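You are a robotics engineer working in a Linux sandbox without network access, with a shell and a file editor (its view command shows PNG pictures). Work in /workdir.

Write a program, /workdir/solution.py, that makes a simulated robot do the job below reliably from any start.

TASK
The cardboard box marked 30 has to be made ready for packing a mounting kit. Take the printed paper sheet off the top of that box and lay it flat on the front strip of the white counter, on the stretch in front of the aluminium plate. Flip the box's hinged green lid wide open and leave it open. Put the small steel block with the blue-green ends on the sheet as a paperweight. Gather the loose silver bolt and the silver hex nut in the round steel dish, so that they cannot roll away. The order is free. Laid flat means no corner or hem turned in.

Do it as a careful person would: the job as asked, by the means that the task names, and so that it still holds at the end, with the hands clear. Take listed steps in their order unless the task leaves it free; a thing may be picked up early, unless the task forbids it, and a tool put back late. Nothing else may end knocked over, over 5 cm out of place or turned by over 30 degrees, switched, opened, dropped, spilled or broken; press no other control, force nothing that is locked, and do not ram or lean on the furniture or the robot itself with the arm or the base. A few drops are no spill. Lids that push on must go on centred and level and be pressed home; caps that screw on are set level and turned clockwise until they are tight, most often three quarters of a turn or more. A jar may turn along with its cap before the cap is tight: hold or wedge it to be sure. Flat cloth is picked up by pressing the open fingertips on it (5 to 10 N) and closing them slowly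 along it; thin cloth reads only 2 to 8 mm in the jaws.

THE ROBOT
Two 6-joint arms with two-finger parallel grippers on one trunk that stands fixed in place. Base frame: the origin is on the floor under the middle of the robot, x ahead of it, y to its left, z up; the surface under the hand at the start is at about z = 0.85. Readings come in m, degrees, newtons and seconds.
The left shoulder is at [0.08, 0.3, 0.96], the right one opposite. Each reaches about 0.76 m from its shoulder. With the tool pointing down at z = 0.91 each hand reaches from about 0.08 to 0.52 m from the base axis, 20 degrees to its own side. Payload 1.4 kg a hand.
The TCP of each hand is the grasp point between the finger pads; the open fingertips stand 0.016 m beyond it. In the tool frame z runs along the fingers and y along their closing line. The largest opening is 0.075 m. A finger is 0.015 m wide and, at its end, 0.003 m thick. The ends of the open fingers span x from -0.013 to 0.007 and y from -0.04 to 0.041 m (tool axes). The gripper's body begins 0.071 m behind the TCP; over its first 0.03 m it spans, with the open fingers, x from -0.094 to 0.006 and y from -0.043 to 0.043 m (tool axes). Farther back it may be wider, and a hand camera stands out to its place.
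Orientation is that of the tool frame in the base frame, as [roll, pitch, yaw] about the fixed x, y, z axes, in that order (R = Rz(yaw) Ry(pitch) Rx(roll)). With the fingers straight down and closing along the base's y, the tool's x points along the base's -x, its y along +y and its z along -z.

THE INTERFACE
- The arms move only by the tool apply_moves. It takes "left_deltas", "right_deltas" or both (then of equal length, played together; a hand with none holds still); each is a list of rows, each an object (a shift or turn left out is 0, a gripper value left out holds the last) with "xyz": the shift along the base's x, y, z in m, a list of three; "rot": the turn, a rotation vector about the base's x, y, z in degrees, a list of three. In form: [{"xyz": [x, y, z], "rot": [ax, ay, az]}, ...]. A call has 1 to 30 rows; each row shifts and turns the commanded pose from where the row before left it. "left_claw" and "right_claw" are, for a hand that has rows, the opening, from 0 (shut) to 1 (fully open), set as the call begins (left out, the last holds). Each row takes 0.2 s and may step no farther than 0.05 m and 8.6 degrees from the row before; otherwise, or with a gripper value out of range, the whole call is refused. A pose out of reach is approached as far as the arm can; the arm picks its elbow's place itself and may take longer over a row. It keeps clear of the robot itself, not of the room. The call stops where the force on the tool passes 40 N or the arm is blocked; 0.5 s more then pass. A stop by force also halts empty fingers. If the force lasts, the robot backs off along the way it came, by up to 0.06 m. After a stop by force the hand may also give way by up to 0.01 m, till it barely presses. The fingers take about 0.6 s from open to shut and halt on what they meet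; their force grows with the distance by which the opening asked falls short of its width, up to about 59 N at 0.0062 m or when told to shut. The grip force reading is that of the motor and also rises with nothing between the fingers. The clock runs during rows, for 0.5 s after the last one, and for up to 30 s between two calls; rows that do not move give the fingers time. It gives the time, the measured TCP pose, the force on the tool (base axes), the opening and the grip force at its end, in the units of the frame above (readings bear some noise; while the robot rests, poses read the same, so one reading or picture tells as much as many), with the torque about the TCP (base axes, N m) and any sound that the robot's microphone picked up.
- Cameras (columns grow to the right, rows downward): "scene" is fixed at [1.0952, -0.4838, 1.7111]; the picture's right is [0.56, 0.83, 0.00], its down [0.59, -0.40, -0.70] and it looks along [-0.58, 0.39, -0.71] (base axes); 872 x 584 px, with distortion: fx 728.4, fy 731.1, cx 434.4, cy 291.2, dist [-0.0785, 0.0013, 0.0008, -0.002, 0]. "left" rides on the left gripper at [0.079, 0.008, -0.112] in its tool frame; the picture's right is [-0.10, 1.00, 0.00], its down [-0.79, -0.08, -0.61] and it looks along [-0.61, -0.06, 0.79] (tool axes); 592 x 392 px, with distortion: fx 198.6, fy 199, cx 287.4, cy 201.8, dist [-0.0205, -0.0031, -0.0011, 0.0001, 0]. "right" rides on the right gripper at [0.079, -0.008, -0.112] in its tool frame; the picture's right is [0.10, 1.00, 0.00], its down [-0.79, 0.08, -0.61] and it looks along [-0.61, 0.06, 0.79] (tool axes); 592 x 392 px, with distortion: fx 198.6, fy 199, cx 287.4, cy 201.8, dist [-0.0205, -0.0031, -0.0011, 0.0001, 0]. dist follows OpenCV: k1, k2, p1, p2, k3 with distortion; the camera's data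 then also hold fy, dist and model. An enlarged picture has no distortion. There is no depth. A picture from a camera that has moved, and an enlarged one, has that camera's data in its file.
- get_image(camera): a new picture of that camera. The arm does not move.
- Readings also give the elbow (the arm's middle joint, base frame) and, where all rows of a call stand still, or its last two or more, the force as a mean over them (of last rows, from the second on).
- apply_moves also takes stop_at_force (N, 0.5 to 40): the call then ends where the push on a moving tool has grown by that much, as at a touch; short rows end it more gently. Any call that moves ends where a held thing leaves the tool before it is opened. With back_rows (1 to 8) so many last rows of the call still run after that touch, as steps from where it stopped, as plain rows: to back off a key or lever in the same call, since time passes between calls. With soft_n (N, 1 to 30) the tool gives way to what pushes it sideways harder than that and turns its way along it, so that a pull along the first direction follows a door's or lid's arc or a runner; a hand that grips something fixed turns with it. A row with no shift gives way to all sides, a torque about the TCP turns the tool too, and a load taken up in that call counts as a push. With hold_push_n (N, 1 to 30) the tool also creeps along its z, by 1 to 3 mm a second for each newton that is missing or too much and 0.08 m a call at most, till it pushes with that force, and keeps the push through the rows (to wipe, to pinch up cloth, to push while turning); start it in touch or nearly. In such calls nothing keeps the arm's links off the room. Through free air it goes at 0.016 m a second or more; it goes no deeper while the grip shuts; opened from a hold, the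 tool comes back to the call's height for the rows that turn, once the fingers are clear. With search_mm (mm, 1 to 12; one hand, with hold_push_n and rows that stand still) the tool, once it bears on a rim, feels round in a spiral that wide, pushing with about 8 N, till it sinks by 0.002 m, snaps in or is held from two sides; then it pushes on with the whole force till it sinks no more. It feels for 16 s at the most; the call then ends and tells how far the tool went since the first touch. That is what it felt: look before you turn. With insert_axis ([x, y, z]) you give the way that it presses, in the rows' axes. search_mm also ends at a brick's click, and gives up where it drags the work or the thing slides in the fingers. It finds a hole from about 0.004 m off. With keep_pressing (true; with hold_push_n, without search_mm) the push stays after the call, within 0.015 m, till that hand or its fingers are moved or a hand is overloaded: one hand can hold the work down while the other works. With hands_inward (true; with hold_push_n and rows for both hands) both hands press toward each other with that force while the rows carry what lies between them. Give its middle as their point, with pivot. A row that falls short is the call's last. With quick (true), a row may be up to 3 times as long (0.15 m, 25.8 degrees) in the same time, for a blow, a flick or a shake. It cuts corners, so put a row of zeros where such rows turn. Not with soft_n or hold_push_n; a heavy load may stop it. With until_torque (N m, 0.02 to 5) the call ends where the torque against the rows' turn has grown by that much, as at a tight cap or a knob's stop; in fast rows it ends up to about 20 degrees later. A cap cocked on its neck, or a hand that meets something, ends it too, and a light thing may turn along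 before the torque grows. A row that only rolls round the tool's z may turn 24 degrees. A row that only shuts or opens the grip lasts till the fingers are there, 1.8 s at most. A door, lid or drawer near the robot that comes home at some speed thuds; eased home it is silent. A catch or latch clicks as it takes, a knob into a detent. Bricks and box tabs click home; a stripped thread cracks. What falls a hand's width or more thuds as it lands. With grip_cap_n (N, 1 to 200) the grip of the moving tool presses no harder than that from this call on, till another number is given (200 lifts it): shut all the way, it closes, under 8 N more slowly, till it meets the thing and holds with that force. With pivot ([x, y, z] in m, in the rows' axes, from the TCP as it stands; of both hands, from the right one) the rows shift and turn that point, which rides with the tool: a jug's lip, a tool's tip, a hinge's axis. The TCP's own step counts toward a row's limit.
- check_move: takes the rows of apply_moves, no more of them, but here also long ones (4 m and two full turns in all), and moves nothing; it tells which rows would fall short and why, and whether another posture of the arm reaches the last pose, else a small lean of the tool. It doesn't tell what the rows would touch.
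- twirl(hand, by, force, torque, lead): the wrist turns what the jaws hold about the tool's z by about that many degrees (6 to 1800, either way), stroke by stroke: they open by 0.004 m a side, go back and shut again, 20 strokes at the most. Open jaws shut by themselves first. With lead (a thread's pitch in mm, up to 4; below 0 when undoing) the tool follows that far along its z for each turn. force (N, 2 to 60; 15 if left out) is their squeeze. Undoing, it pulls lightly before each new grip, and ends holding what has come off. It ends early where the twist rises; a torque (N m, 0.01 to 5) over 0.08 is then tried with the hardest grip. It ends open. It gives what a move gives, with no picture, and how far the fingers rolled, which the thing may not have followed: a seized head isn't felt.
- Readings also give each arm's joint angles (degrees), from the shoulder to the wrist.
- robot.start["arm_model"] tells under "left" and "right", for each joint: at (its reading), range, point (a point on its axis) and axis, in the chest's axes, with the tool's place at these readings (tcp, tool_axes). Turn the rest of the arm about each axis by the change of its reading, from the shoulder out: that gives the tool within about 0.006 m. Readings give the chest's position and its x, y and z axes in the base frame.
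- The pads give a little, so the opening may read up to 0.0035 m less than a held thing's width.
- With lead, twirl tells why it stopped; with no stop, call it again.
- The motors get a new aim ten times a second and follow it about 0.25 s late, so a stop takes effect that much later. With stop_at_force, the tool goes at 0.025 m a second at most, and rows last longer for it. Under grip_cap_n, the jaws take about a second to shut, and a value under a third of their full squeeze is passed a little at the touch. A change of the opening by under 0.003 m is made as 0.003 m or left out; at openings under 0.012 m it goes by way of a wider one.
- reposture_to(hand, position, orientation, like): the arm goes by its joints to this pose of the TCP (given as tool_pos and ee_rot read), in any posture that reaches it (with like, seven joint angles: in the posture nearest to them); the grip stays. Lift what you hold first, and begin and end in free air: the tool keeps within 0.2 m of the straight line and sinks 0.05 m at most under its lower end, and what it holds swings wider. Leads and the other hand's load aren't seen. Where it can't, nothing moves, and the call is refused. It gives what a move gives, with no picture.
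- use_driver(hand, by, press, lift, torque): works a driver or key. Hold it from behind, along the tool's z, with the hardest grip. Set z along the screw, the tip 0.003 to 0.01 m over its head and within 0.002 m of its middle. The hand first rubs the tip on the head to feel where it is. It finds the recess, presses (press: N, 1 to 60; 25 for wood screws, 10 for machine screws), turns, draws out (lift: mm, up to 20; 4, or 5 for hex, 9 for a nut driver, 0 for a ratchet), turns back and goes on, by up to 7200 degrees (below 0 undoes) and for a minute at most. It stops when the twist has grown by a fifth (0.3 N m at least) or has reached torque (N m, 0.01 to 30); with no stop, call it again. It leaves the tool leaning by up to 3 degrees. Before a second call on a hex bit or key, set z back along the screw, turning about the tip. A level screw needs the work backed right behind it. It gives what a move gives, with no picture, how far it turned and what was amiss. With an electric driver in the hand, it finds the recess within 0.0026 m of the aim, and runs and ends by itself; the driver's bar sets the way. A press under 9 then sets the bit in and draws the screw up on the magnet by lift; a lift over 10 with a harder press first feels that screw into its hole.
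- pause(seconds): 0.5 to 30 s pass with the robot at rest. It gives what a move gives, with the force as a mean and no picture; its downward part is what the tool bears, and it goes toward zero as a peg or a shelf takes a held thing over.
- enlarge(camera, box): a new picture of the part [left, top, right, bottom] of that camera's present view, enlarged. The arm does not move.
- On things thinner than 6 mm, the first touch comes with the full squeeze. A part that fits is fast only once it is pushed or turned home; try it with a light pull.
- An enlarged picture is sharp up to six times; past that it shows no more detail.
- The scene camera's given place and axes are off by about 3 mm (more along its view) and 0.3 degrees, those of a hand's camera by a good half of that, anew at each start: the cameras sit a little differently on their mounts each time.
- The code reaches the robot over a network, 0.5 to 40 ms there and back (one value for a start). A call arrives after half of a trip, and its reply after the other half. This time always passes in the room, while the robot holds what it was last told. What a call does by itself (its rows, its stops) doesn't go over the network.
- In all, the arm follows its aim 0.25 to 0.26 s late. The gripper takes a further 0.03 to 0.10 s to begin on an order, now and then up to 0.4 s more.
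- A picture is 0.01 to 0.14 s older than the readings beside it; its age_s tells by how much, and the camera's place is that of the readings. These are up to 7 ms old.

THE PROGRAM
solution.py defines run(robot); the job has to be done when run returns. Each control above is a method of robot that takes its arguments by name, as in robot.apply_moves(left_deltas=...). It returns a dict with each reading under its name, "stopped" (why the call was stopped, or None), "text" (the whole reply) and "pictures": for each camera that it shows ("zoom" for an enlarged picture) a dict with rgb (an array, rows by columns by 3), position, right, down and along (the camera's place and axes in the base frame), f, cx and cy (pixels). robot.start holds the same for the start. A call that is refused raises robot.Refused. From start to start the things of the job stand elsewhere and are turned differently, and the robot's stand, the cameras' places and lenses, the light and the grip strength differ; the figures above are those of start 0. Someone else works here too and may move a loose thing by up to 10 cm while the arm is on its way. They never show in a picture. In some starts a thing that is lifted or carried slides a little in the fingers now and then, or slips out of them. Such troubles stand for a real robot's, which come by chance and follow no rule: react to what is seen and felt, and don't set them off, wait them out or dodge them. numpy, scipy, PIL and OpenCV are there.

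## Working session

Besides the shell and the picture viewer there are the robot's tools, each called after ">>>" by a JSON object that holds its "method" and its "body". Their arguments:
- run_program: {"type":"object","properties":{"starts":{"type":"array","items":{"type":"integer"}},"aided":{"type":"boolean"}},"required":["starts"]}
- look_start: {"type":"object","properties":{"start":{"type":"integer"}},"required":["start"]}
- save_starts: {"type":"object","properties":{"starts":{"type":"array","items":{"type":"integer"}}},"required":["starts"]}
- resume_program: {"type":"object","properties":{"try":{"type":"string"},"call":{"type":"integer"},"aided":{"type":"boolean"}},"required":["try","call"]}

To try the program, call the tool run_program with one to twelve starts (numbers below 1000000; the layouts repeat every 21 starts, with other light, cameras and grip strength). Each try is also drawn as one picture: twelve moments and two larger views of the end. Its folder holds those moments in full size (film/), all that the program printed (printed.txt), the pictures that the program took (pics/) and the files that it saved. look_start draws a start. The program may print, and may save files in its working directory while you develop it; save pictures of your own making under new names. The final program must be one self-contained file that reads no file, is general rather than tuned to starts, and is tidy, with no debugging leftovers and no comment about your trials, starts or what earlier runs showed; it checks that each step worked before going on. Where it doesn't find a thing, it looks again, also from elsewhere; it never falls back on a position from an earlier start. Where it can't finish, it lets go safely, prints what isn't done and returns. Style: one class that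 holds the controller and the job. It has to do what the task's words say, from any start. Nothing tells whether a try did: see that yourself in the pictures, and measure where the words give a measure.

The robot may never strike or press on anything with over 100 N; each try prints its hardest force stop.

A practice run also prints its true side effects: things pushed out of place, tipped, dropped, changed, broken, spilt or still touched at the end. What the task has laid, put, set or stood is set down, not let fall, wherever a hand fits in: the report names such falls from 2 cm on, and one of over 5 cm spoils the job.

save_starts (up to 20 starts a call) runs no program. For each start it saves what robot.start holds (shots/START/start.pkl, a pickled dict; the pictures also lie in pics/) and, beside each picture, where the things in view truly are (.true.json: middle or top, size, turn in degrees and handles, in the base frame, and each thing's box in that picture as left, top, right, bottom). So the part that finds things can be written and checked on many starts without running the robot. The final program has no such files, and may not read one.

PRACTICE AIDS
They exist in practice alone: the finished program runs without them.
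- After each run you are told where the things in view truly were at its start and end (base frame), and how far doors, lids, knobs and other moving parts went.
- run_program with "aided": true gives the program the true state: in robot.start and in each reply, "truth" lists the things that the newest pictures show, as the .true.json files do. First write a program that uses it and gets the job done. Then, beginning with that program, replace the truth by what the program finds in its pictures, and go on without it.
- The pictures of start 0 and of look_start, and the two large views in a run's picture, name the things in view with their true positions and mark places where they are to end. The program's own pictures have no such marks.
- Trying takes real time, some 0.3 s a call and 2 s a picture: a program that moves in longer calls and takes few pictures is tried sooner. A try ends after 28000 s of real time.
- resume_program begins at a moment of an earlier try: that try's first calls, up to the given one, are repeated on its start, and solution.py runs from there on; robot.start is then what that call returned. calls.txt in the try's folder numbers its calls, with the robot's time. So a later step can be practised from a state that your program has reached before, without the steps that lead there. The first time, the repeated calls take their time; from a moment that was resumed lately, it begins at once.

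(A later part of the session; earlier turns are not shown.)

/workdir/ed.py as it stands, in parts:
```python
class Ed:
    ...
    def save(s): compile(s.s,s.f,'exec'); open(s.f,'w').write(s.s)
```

View /workdir/tmp/ends083.png

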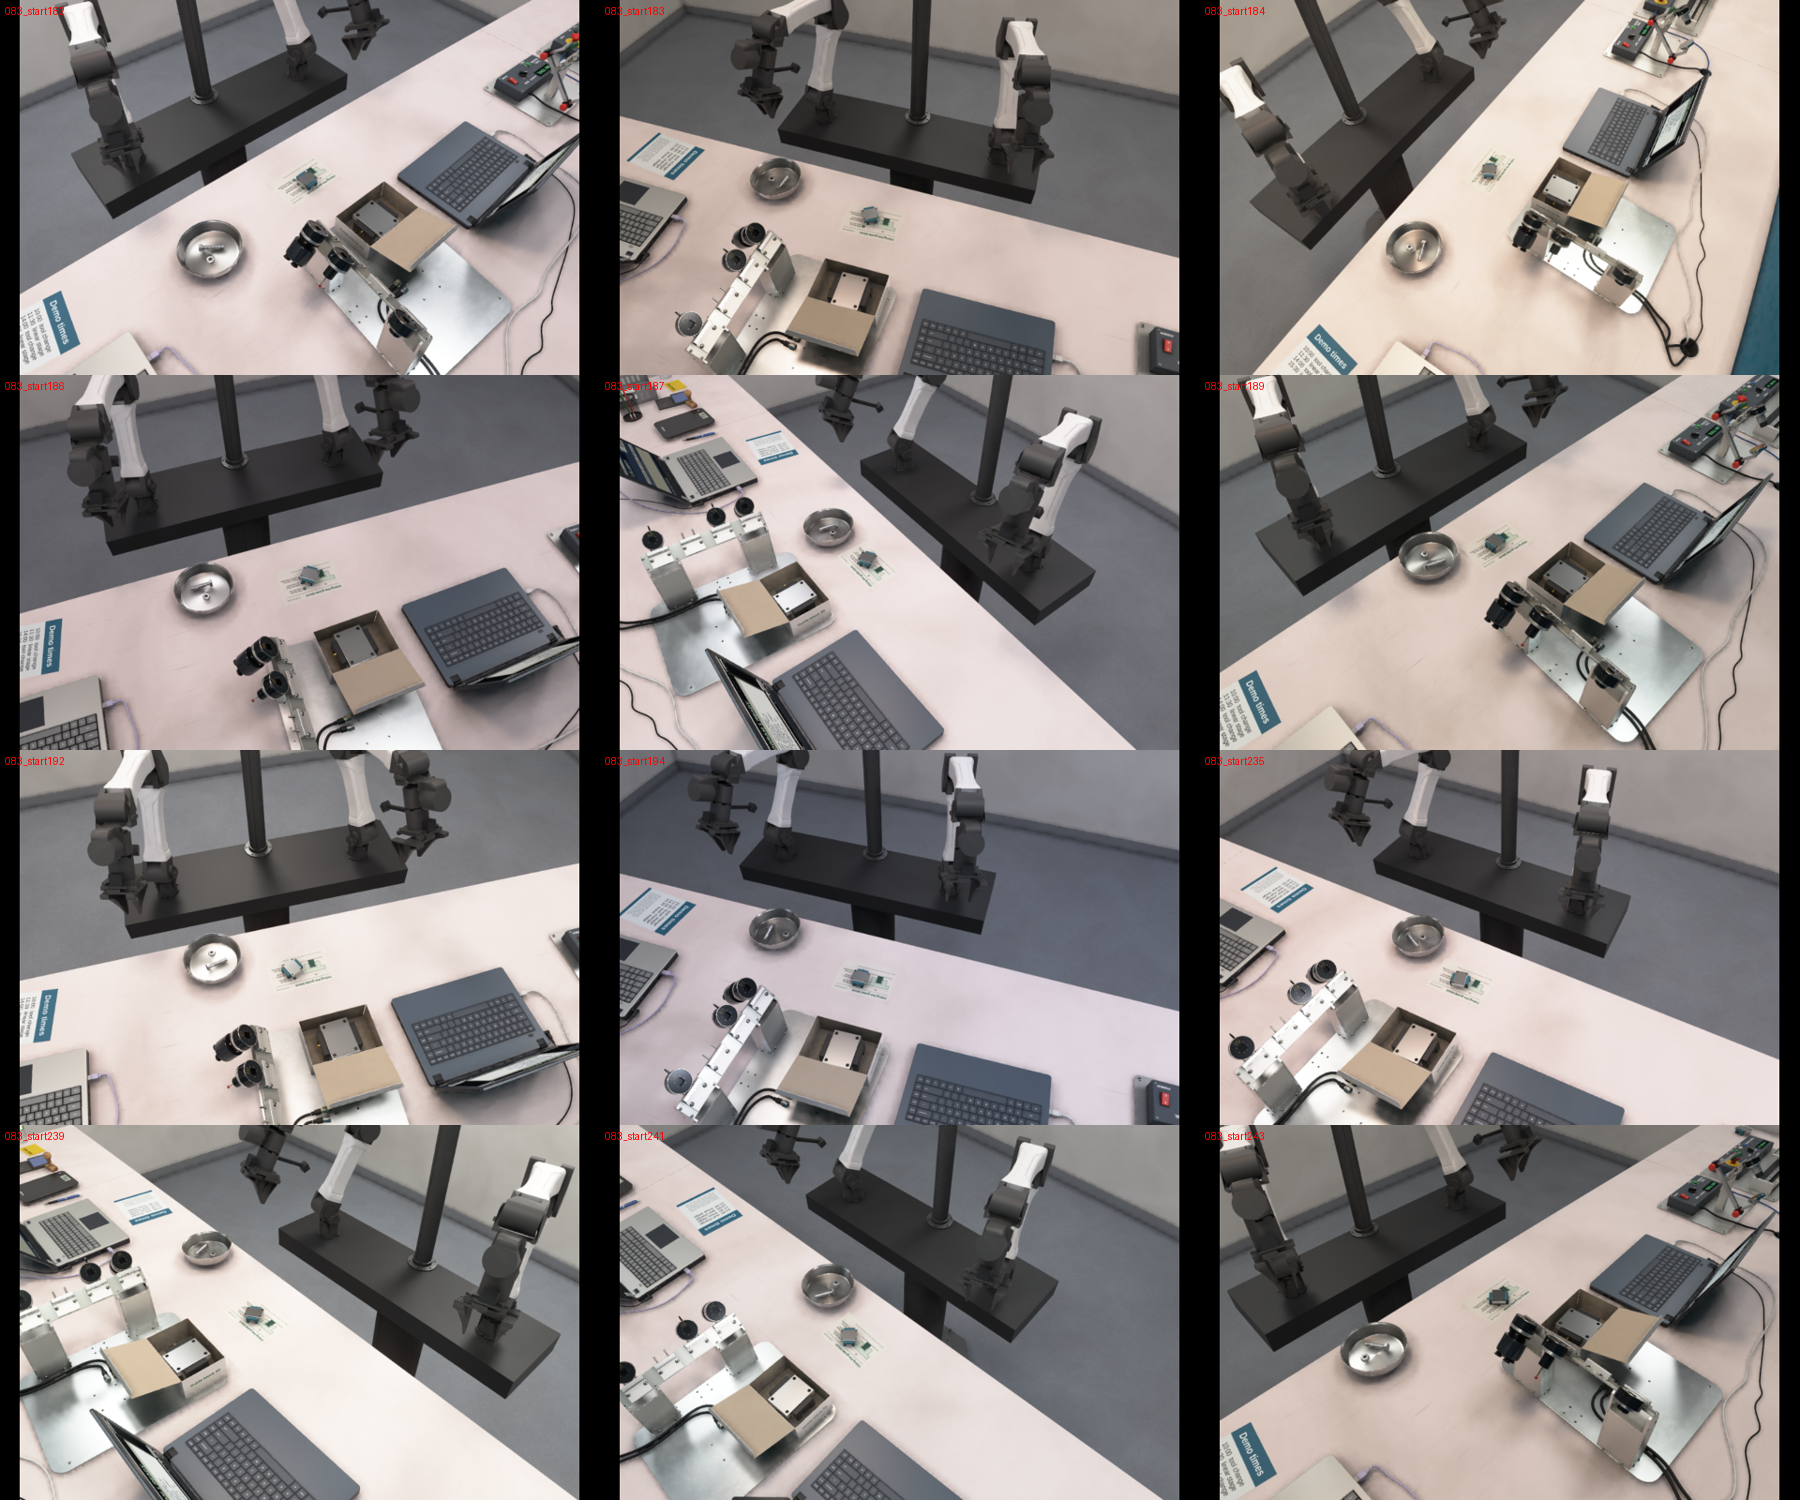

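```bash
cd /workdir && head -c 6000 runs/083_start184/calls.txt; echo; echo ======; head -c 6000 runs/083_start186/calls.txt; ls runs/083_start184/pics | head -40; ls runs/083_start186/pics | head -40
```

```text
1 1.0 s apply_moves
2 1.9 s apply_moves
3 6.2 s apply_moves
4 7.2 s apply_moves
5 8.1 s apply_moves
6 11.0 s apply_moves
7 11.0 s enlarge
8 13.4 s enlarge
9 15.1 s enlarge
10 15.2 s enlarge
11 15.3 s enlarge
12 15.4 s enlarge
13 16.0 s enlarge
14 16.6 s enlarge
15 17.1 s enlarge
16 25.1 s apply_moves
17 26.2 s apply_moves
18 26.2 s enlarge
19 28.0 s apply_moves
20 28.7 s apply_moves
21 29.4 s apply_moves
22 30.1 s apply_moves
23 30.9 s apply_moves
24 31.6 s apply_moves
25 32.3 s apply_moves
26 32.3 s enlarge
27 33.4 s apply_moves
28 34.3 s apply_moves
29 35.2 s apply_moves
30 41.8 s apply_moves
31 41.8 s enlarge
32 41.8 s enlarge
33 49.6 s apply_moves
34 50.7 s apply_moves
35 50.7 s enlarge
36 52.4 s apply_moves
37 53.1 s apply_moves
38 53.9 s apply_moves
39 54.6 s apply_moves
40 55.3 s apply_moves
41 56.0 s apply_moves
42 56.7 s apply_moves
43 56.7 s enlarge
44 58.2 s apply_moves
45 59.7 s apply_moves
46 61.2 s apply_moves
47 62.8 s apply_moves
48 67.6 s apply_moves
49 67.6 s enlarge
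50 68.6 s apply_moves
51 69.5 s apply_moves
52 70.5 s apply_moves
53 71.2 s apply_moves
54 71.9 s apply_moves
55 72.6 s apply_moves
56 73.3 s apply_moves
57 74.0 s apply_moves
58 74.8 s apply_moves
59 75.5 s apply_moves
60 76.4 s apply_moves
61 78.3 s apply_moves
62 80.0 s apply_moves
63 80.0 s enlarge
64 81.2 s apply_moves
65 82.1 s apply_moves
66 88.0 s apply_moves
67 88.0 s enlarge
68 88.1 s enlarge
69 88.2 s enlarge
70 88.3 s enlarge
71 88.4 s enlarge
72 88.5 s enlarge
73 95.2 s apply_moves
74 96.5 s apply_moves
75 96.5 s enlarge
76 97.5 s apply_moves
77 98.4 s apply_moves
78 104.0 s apply_moves
79 104.0 s enlarge
80 104.1 s enlarge
81 111.1 s apply_moves
82 112.4 s apply_moves
83 112.4 s enlarge
84 113.6 s apply_moves
85 114.3 s apply_moves
86 115.0 s apply_moves
87 115.7 s apply_moves
88 116.5 s apply_moves
89 117.2 s apply_moves
90 117.2 s enlarge
91 118.5 s apply_moves
92 120.1 s apply_moves
93 121.6 s apply_moves
94 123.1 s apply_moves
95 126.8 s apply_moves
96 126.8 s enlarge
97 127.8 s apply_moves
98 128.8 s apply_moves
99 129.7 s apply_moves
100 130.4 s apply_moves
101 131.1 s apply_moves
102 131.8 s apply_moves
103 132.7 s apply_moves
104 133.5 s apply_moves
105 134.2 s apply_moves
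106 134.9 s apply_moves
107 135.6 s apply_moves
108 136.5 s apply_moves
109 138.0 s apply_moves
110 139.8 s apply_moves
111 139.8 s enlarge
112 140.7 s apply_moves
113 141.7 s apply_moves
114 145.6 s apply_moves
115 145.6 s enlarge
116 145.7 s enlarge
117 147.4 s enlarge
118 147.8 s enlarge
119 148.2 s enlarge
120 148.5 s enlarge
121 154.8 s apply_moves
122 154.9 s enlarge
123 156.4 s enlarge
124 159.2 s apply_moves
125 160.5 s apply_moves
126 161.6 s apply_moves
127 162.3 s apply_moves
128 163.1 s apply_moves
129 163.8 s apply_moves
130 164.5 s apply_moves
131 165.2 s apply_moves
132 165.9 s apply_moves
133 166.6 s apply_moves
134 167.6 s apply_moves
135 168.5 s apply_moves
136 169.4 s apply_moves
137 170.3 s apply_moves
138 171.2 s apply_moves
139 172.1 s apply_moves
140 173.4 s apply_moves
141 174.6 s apply_moves
142 175.9 s apply_moves
143 176.8 s apply_moves
144 176.8 s enlarge
145 179.6 s apply_moves
146 180.9 s apply_moves
147 182.0 s apply_moves
148 182.7 s apply_moves
149 183.4 s apply_moves
150 184.2 s apply_moves
151 184.9 s apply_moves
152 185.6 s apply_moves
153 186.3 s apply_moves
154 187.0 s apply_moves
155 187.9 s apply_moves
156 188.9 s apply_moves
157 189.8 s apply_moves
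158 190.7 s apply_moves
159 192.0 s apply_moves
160 193.2 s apply_moves
161 194.7 s apply_moves
162 195.6 s apply_moves
163 195.6 s enlarge
164 198.9 s apply_moves
165 200.4 s apply_moves
166 200.4 s enlarge
167 203.0 s apply_moves
168 203.9 s apply_moves
169 204.8 s apply_moves
170 205.7 s apply_moves
171 207.3 s apply_moves
172 210.8 s apply_moves
173 212.8 s apply_moves
174 213.7 s apply_moves
175 214.4 s apply_moves
176 215.5 s apply_moves
177 218.2 s apply_moves
178 219.2 s apply_moves
179 220.1 s apply_moves
180 225.4 s apply_moves
181 225.4 s enlarge
182 227.2 s enlarge
183 235.8 s apply_moves
184 236.7 s apply_moves
185 236.7 s enlarge
186 238.3 s enlarge
187 239.5 s apply_moves
188 239.5 s enlarge
189 242.7 s apply_moves
190 243.8 s apply_moves
191 244.7 s apply_moves
192 245.6 s apply_moves
193 252.2 s apply_moves
194 254.9 s apply_moves
195 257.2 s apply_moves
196 258.2 s apply_moves
197 258.2 s enlarge
198 259.9 s enlarge
199 261.9 s apply_moves
200 262.8 s apply_moves
201 263.9 s apply_moves
202 265.2 s apply_moves
203 270.0 s apply_moves
204 270.7 s apply_moves
205 271.6 s apply_moves
206 272.3 s apply_moves
207 274.4 s apply_moves
208 275.8 s apply_moves
209 275.8 s enlarge
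210 277.4 s enlarge
211 278.4 s apply_moves
212 279.3 s apply_moves
213 285.7 s apply_moves
214 285.7 s enlarge
215 287.5 s enlarge
216 291.6 s apply_moves
217 292.7 s apply_moves
218 292.7 s enlarge
219 294.4 s apply_moves
220 295.2 s apply_moves
221 295.9 s apply_moves
222 296.6 s apply_moves
223 297.3 s apply_moves
224 298.0 s apply_moves
225 298.0 s enlarge
226 299.4 s apply_moves
227 300.1 s apply_moves
228 300.8 s apply_moves
229 302.3 s apply_moves
230 303.8 s apply_moves
231 305.4 s apply_moves
232 309.1 s apply_moves
233 309.8 s apply_moves
234 310.6 s apply_moves
235 311.3 s apply_moves
236 312.0 s apply_moves
237 312.7 s apply_moves
238 313.4 s apply_moves
239 314.1 s apply_moves
240 314.9 s apply_moves
241 315.8 s apply_moves
242 317.1 s apply_moves
243 319.3 s apply_moves
244 320.6 s apply_moves
245 322.2 s apply_moves
246 323.9 s apply_moves
247 324.8 s apply_moves
248 325.7 s apply_moves
249 331.9 s apply_moves
250 331.9 s enlarge
251 333.7 s enlarge
252 333.9 s enlarge
253 334.0 s enlarge
254 334.1 s enlarge
255 335.9 s enlarge
256 337.7 s enlarge

======
1 0.9 s apply_moves
2 1.9 s apply_moves
3 6.2 s apply_moves
4 7.1 s apply_moves
5 8.0 s apply_moves
6 11.0 s apply_moves
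7 11.0 s enlarge
8 13.3 s enlarge
9 14.9 s enlarge
10 15.0 s enlarge
11 15.1 s enlarge
12 15.2 s enlarge
13 15.3 s enlarge
14 15.8 s enlarge
15 16.4 s enlarge
16 17.0 s enlarge
17 23.8 s apply_moves
18 24.9 s apply_moves
19 24.9 s enlarge
20 26.0 s apply_moves
21 26.1 s enlarge
22 27.6 s apply_moves
23 28.3 s apply_moves
24 29.0 s apply_moves
25 29.7 s apply_moves
26 30.4 s apply_moves
27 31.1 s apply_moves
28 31.2 s enlarge
29 32.7 s apply_moves
30 34.2 s apply_moves
31 35.7 s apply_moves
32 37.2 s apply_moves
33 39.9 s apply_moves
34 41.4 s apply_moves
35 42.3 s apply_moves
36 43.2 s apply_moves
37 48.0 s apply_moves
38 48.0 s enlarge
39 48.0 s enlarge
40 48.3 s enlarge
41 48.9 s enlarge
42 49.5 s enlarge
43 50.0 s enlarge
44 57.6 s apply_moves
45 58.8 s apply_moves
46 58.8 s enlarge
47 59.9 s apply_moves
48 59.9 s enlarge
49 61.5 s apply_moves
50 62.2 s apply_moves
51 62.9 s apply_moves
52 63.6 s apply_moves
53 64.3 s apply_moves
54 65.0 s apply_moves
55 65.0 s enlarge
56 66.5 s apply_moves
57 68.1 s apply_moves
58 69.6 s apply_moves
59 71.1 s apply_moves
60 74.5 s apply_moves
61 74.5 s enlarge
62 75.5 s apply_moves
63 76.4 s apply_moves
64 77.3 s apply_moves
65 78.0 s apply_moves
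66 78.8 s apply_moves
67 79.5 s apply_moves
68 80.2 s apply_moves
69 80.9 s apply_moves
70 81.6 s apply_moves
71 82.5 s apply_moves
72 84.0 s apply_moves
73 85.8 s apply_moves
74 85.8 s enlarge
75 86.9 s apply_moves
76 87.8 s apply_moves
77 94.3 s apply_moves
78 94.3 s enlarge
79 94.4 s enlarge
80 94.5 s enlarge
81 94.6 s enlarge
82 94.7 s enlarge
83 94.8 s enlarge
84 101.7 s apply_moves
85 103.0 s apply_moves
86 103.0 s enlarge
87 104.0 s apply_moves
88 104.0 s enlarge
89 105.2 s apply_moves
90 105.9 s apply_moves
91 106.6 s apply_moves
92 107.3 s apply_moves
93 107.3 s enlarge
94 108.7 s apply_moves
95 110.0 s apply_moves
96 110.8 s apply_moves
97 111.5 s apply_moves
98 112.2 s apply_moves
99 112.9 s apply_moves
100 113.7 s apply_moves
101 113.7 s enlarge
102 115.0 s apply_moves
103 116.5 s apply_moves
104 118.0 s apply_moves
105 119.6 s apply_moves
106 123.4 s apply_moves
107 123.4 s enlarge
108 124.4 s apply_moves
109 125.3 s apply_moves
110 126.3 s apply_moves
111 127.0 s apply_moves
112 127.7 s apply_moves
113 128.4 s apply_moves
114 129.1 s apply_moves
115 129.8 s apply_moves
116 130.6 s apply_moves
117 131.3 s apply_moves
118 132.2 s apply_moves
119 133.5 s apply_moves
120 135.2 s apply_moves
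121 135.2 s enlarge
122 136.2 s apply_moves
123 137.1 s apply_moves
124 140.6 s apply_moves
125 140.6 s enlarge
126 140.7 s enlarge
127 142.4 s enlarge
128 142.8 s enlarge
129 143.2 s enlarge
130 143.5 s enlarge
131 149.8 s apply_moves
132 149.9 s enlarge
133 151.5 s enlarge
134 154.4 s apply_moves
135 155.7 s apply_moves
136 156.8 s apply_moves
137 157.6 s apply_moves
138 158.3 s apply_moves
139 159.0 s apply_moves
140 159.7 s apply_moves
141 160.4 s apply_moves
142 161.1 s apply_moves
143 161.8 s apply_moves
144 162.7 s apply_moves
145 163.6 s apply_moves
146 164.6 s apply_moves
147 165.5 s apply_moves
148 166.4 s apply_moves
149 167.3 s apply_moves
150 168.6 s apply_moves
151 169.7 s apply_moves
152 171.0 s apply_moves
153 171.9 s apply_moves
154 171.9 s enlarge
155 174.8 s apply_moves
156 176.1 s apply_moves
157 177.2 s apply_moves
158 177.9 s apply_moves
159 178.6 s apply_moves
160 179.3 s apply_moves
161 180.1 s apply_moves
162 180.8 s apply_moves
163 181.5 s apply_moves
164 182.2 s apply_moves
165 183.1 s apply_moves
166 184.0 s apply_moves
167 184.9 s apply_moves
168 185.8 s apply_moves
169 187.2 s apply_moves
170 188.3 s apply_moves
171 189.8 s apply_moves
172 190.9 s apply_moves
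173 190.9 s enlarge
174 194.3 s apply_moves
175 195.8 s apply_moves
176 195.8 s enlarge
177 198.4 s apply_moves
178 199.3 s apply_moves
179 200.2 s apply_moves
180 201.1 s apply_moves
181 202.8 s apply_moves
182 206.5 s apply_moves
183 208.4 s apply_moves
184 209.4 s apply_moves
185 210.3 s apply_moves
186 211.4 s apply_moves
187 214.1 s apply_moves
188 215.0 s apply_moves
189 215.9 s apply_moves
190 221.3 s apply_moves
191 221.3 s enlarge
192 223.1 s enlarge
193 231.4 s apply_moves
194 232.3 s apply_moves
195 232.3 s enlarge
196 234.0 s enlarge
197 235.2 s apply_moves
198 235.2 s enlarge
199 238.4 s apply_moves
200 239.5 s apply_moves
201 240.4 s apply_moves
202 241.3 s apply_moves
203 247.9 s apply_moves
204 250.8 s apply_moves
205 253.1 s apply_moves
206 254.1 s apply_moves
207 254.1 s enlarge
208 255.8 s enlarge
209 257.8 s apply_moves
210 258.7 s apply_moves
211 259.8 s apply_moves
212 261.1 s apply_moves
213 266.0 s apply_moves
214 266.7 s apply_moves
215 267.7 s apply_moves
216 268.4 s apply_moves
217 270.6 s apply_moves
218 272.0 s apply_moves
219 272.0 s enlarge
220 273.7 s enlarge
221 274.7 s apply_moves
222 275.6 s apply_moves
223 281.8 s apply_moves
224 281.8 s enlarge
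225 283.7 s enlarge
226 287.7 s apply_moves
227 288.8 s apply_moves
228 288.8 s enlarge
229 290.6 s apply_moves
230 291.3 s apply_moves
231 292.0 s apply_moves
232 292.7 s apply_moves
233 293.4 s apply_moves
234 294.1 s apply_moves
235 294.1 s enlarge
236 295.5 s apply_moves
237 296.2 s apply_moves
238 296.9 s apply_moves
239 298.4 s apply_moves
240 300.0 s apply_moves
241 301.5 s apply_moves
242 304.6 s apply_moves
243 305.4 s apply_moves
244 306.1 s apply_moves
245 306.8 s apply_moves
246 307.5 s apply_moves
247 308.2 s apply_moves
248 308.9 s apply_moves
249 309.6 s apply_moves
250 310.3 s apply_moves
251 311.1 s apply_moves
252 312.0 s apply_moves
253 313.7 s apply_moves
254 315.0 s apply_moves
255 316.3 s apply_moves
256 317.8 s apply_moves
257 319.6 s apply_moves
258 320.5 s apply_moves
259 321.6 s apply_moves
260 327.5 s apply_moves
261 327.5 s enlarge
262 329.3 s enlarge
263 329.5 s enlarge
264 329.6 s enlarge
265 329.7 s enlarge
266 331.4 s enlarge
267 333.2 s enlarge
000_left.json
000_left.png
000_right.json
000_right.png
000_scene.json
000_scene.png
008_zoom.json
008_zoom.png
009_zoom.json
009_zoom.png
011_zoom.json
011_zoom.png
012_zoom.json
012_zoom.png
013_zoom.json
013_zoom.png
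014_zoom.json
014_zoom.png
015_zoom.json
015_zoom.png
016_zoom.json
016_zoom.png
017_zoom.json
017_zoom.png
021_zoom.json
021_zoom.png
030_zoom.json
030_zoom.png
037_zoom.json
037_zoom.png
038_zoom.json
038_zoom.png
042_zoom.json
042_zoom.png
051_zoom.json
051_zoom.png
059_zoom.json
059_zoom.png
075_zoom.json
075_zoom.png
000_left.json
000_left.png
000_right.json
000_right.png
000_scene.json
000_scene.png
008_zoom.json
008_zoom.png
009_zoom.json
009_zoom.png
011_zoom.json
011_zoom.png
012_zoom.json
012_zoom.png
013_zoom.json
013_zoom.png
014_zoom.json
014_zoom.png
015_zoom.json
015_zoom.png
016_zoom.json
016_zoom.png
017_zoom.json
017_zoom.png
018_zoom.json
018_zoom.png
022_zoom.json
022_zoom.png
024_zoom.json
024_zoom.png
032_zoom.json
032_zoom.png
045_zoom.json
045_zoom.png
046_zoom.json
046_zoom.png
047_zoom.json
047_zoom.png
048_zoom.json
048_zoom.png
```

```bash
cd /workdir && python3 - <<'E'
import glob,os
from PIL import Image, ImageDraw
def sheet(files,out,cols=4,w=450):
    ims=[]
    for f in files:
        im=Image.open(f).convert('RGB'); im.thumbnail((w,w))
        c=Image.new('RGB',(w,w)); c.paste(im,(0,0)); ImageDraw.Draw(c).text((4,4),f.split('runs/')[1],fill=(255,0,0)); ims.append(c)
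    rows=(len(ims)+cols-1)//cols
    M=Image.new('RGB',(w*cols,w*rows))
    for i,im in enumerate(ims): M.paste(im,((i%cols)*w,(i//cols)*w))
    M.save(out)
d='runs/083_start184/'
print(sorted(os.listdir(d+'film')))
sheet([d+'pics/%03d_zoom.png'%i for i in (21,30,37,38,42,51)]+sorted(glob.glob(d+'film/*'))[:2],'tmp/h184.png')
d='runs/083_start186/'
print(sorted(os.listdir(d+'film')))
print([f for f in sorted(os.listdir(d+'pics')) if f.endswith('png')][:30])
sheet([d+'pics/%03d_zoom.png'%i for i in (22,24,32,45,46,47,48)]+sorted(glob.glob(d+'film/*'))[1:2],'tmp/h186.png')
E
```

```text
['00_0s.png', '01_25s.png', '02_50s.png', '03_68s.png', '04_88s.png', '05_111s.png', '06_142s.png', '07_172s.png', '08_203s.png', '09_238s.png', '10_301s.png', '11_338s.png']
['00_0s.png', '01_24s.png', '02_48s.png', '03_68s.png', '04_86s.png', '05_113s.png', '06_133s.png', '07_167s.png', '08_196s.png', '09_234s.png', '10_291s.png', '11_333s.png']
['000_left.png', '000_right.png', '000_scene.png', '008_zoom.png', '009_zoom.png', '011_zoom.png', '012_zoom.png', '013_zoom.png', '014_zoom.png', '015_zoom.png', '016_zoom.png', '017_zoom.png', '018_zoom.png', '022_zoom.png', '024_zoom.png', '032_zoom.png', '045_zoom.png', '046_zoom.png', '047_zoom.png', '048_zoom.png', '049_zoom.png', '050_zoom.png', '054_zoom.png', '056_zoom.png', '064_zoom.png', '072_zoom.png', '087_zoom.png', '092_zoom.png', '093_zoom.png', '094_zoom.png']
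```

View /workdir/tmp/h184.png

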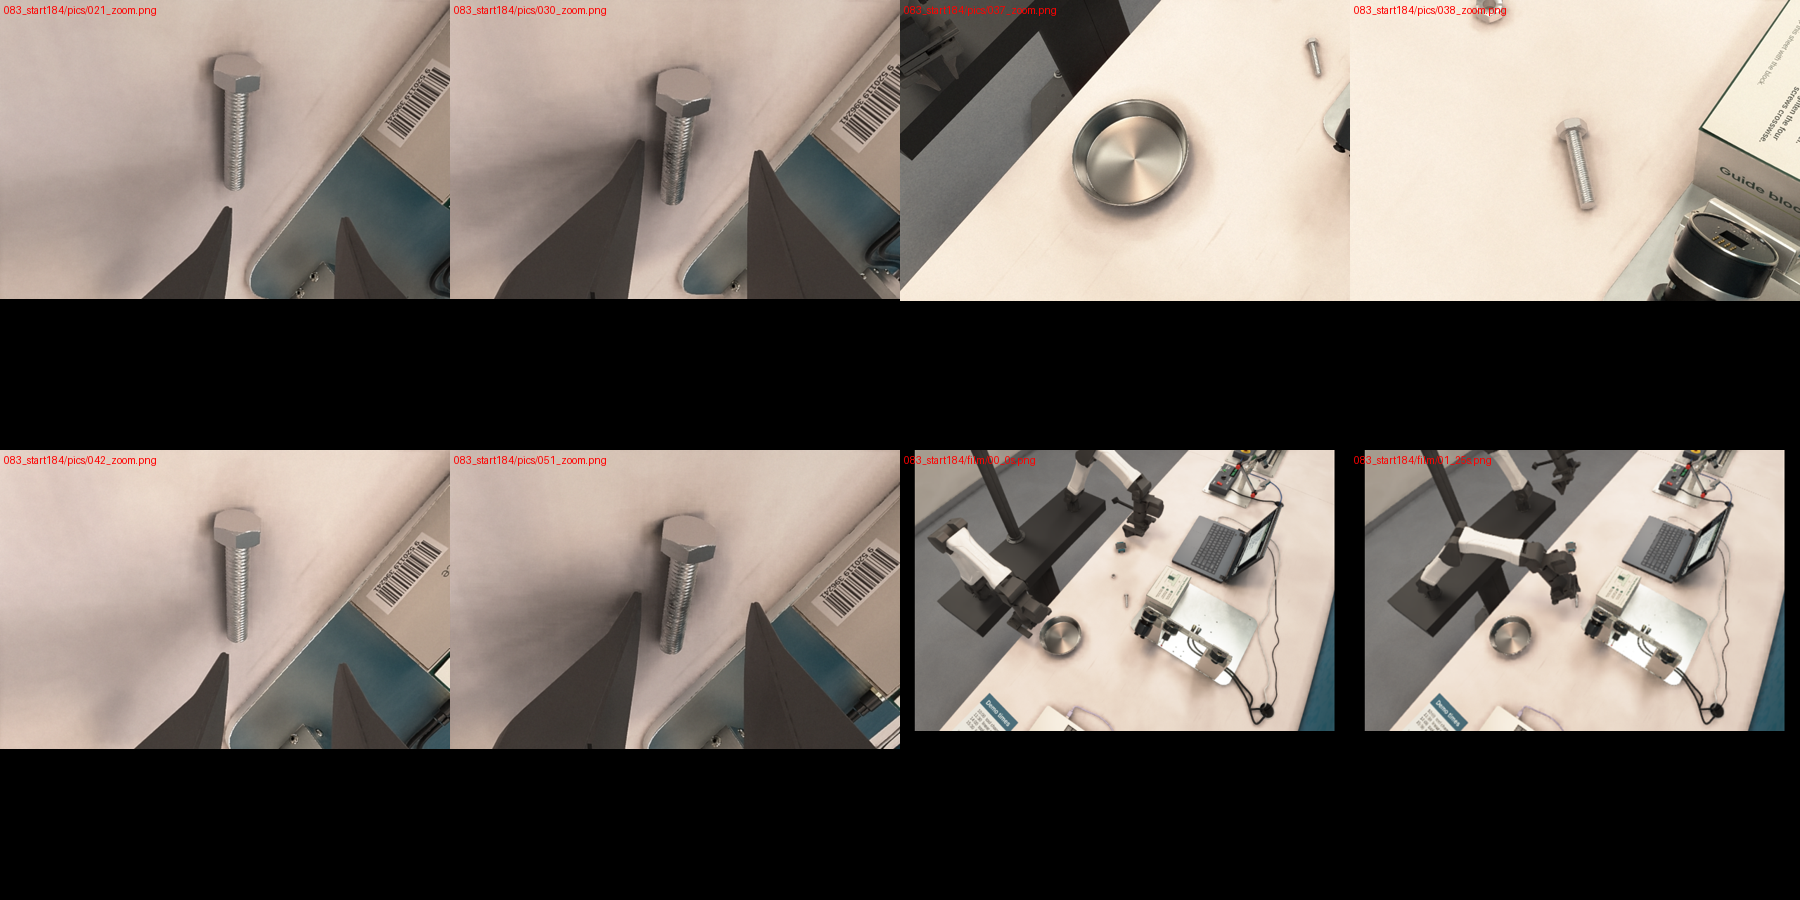

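View /workdir/tmp/h186.png

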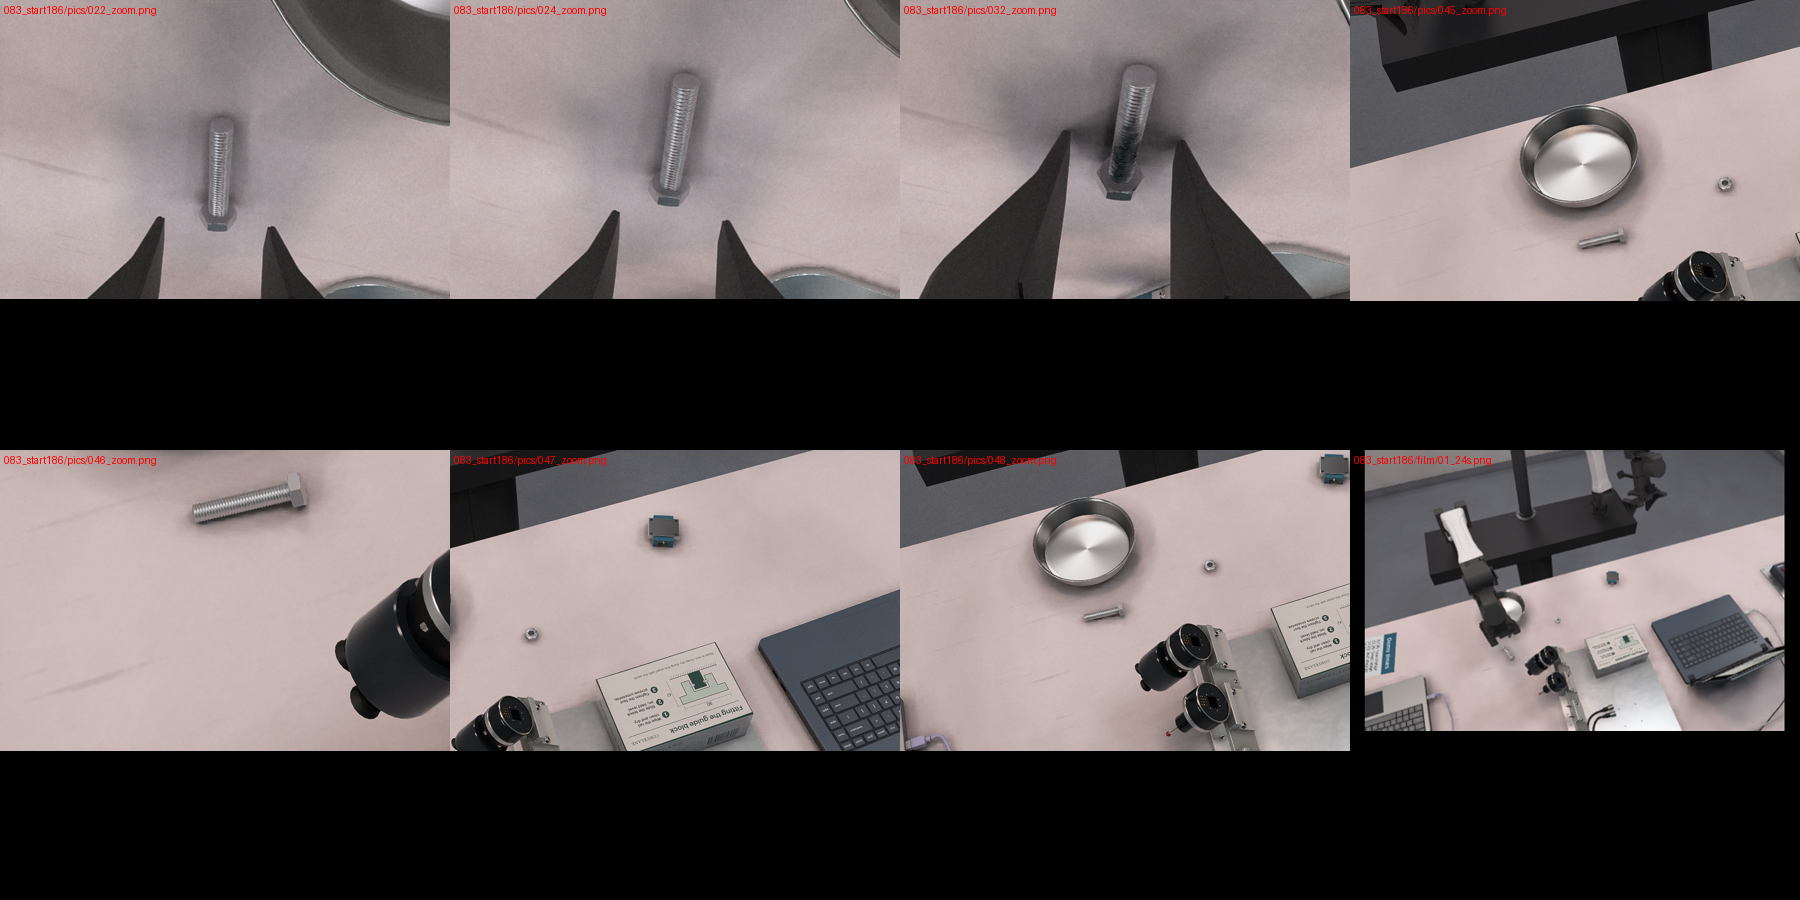

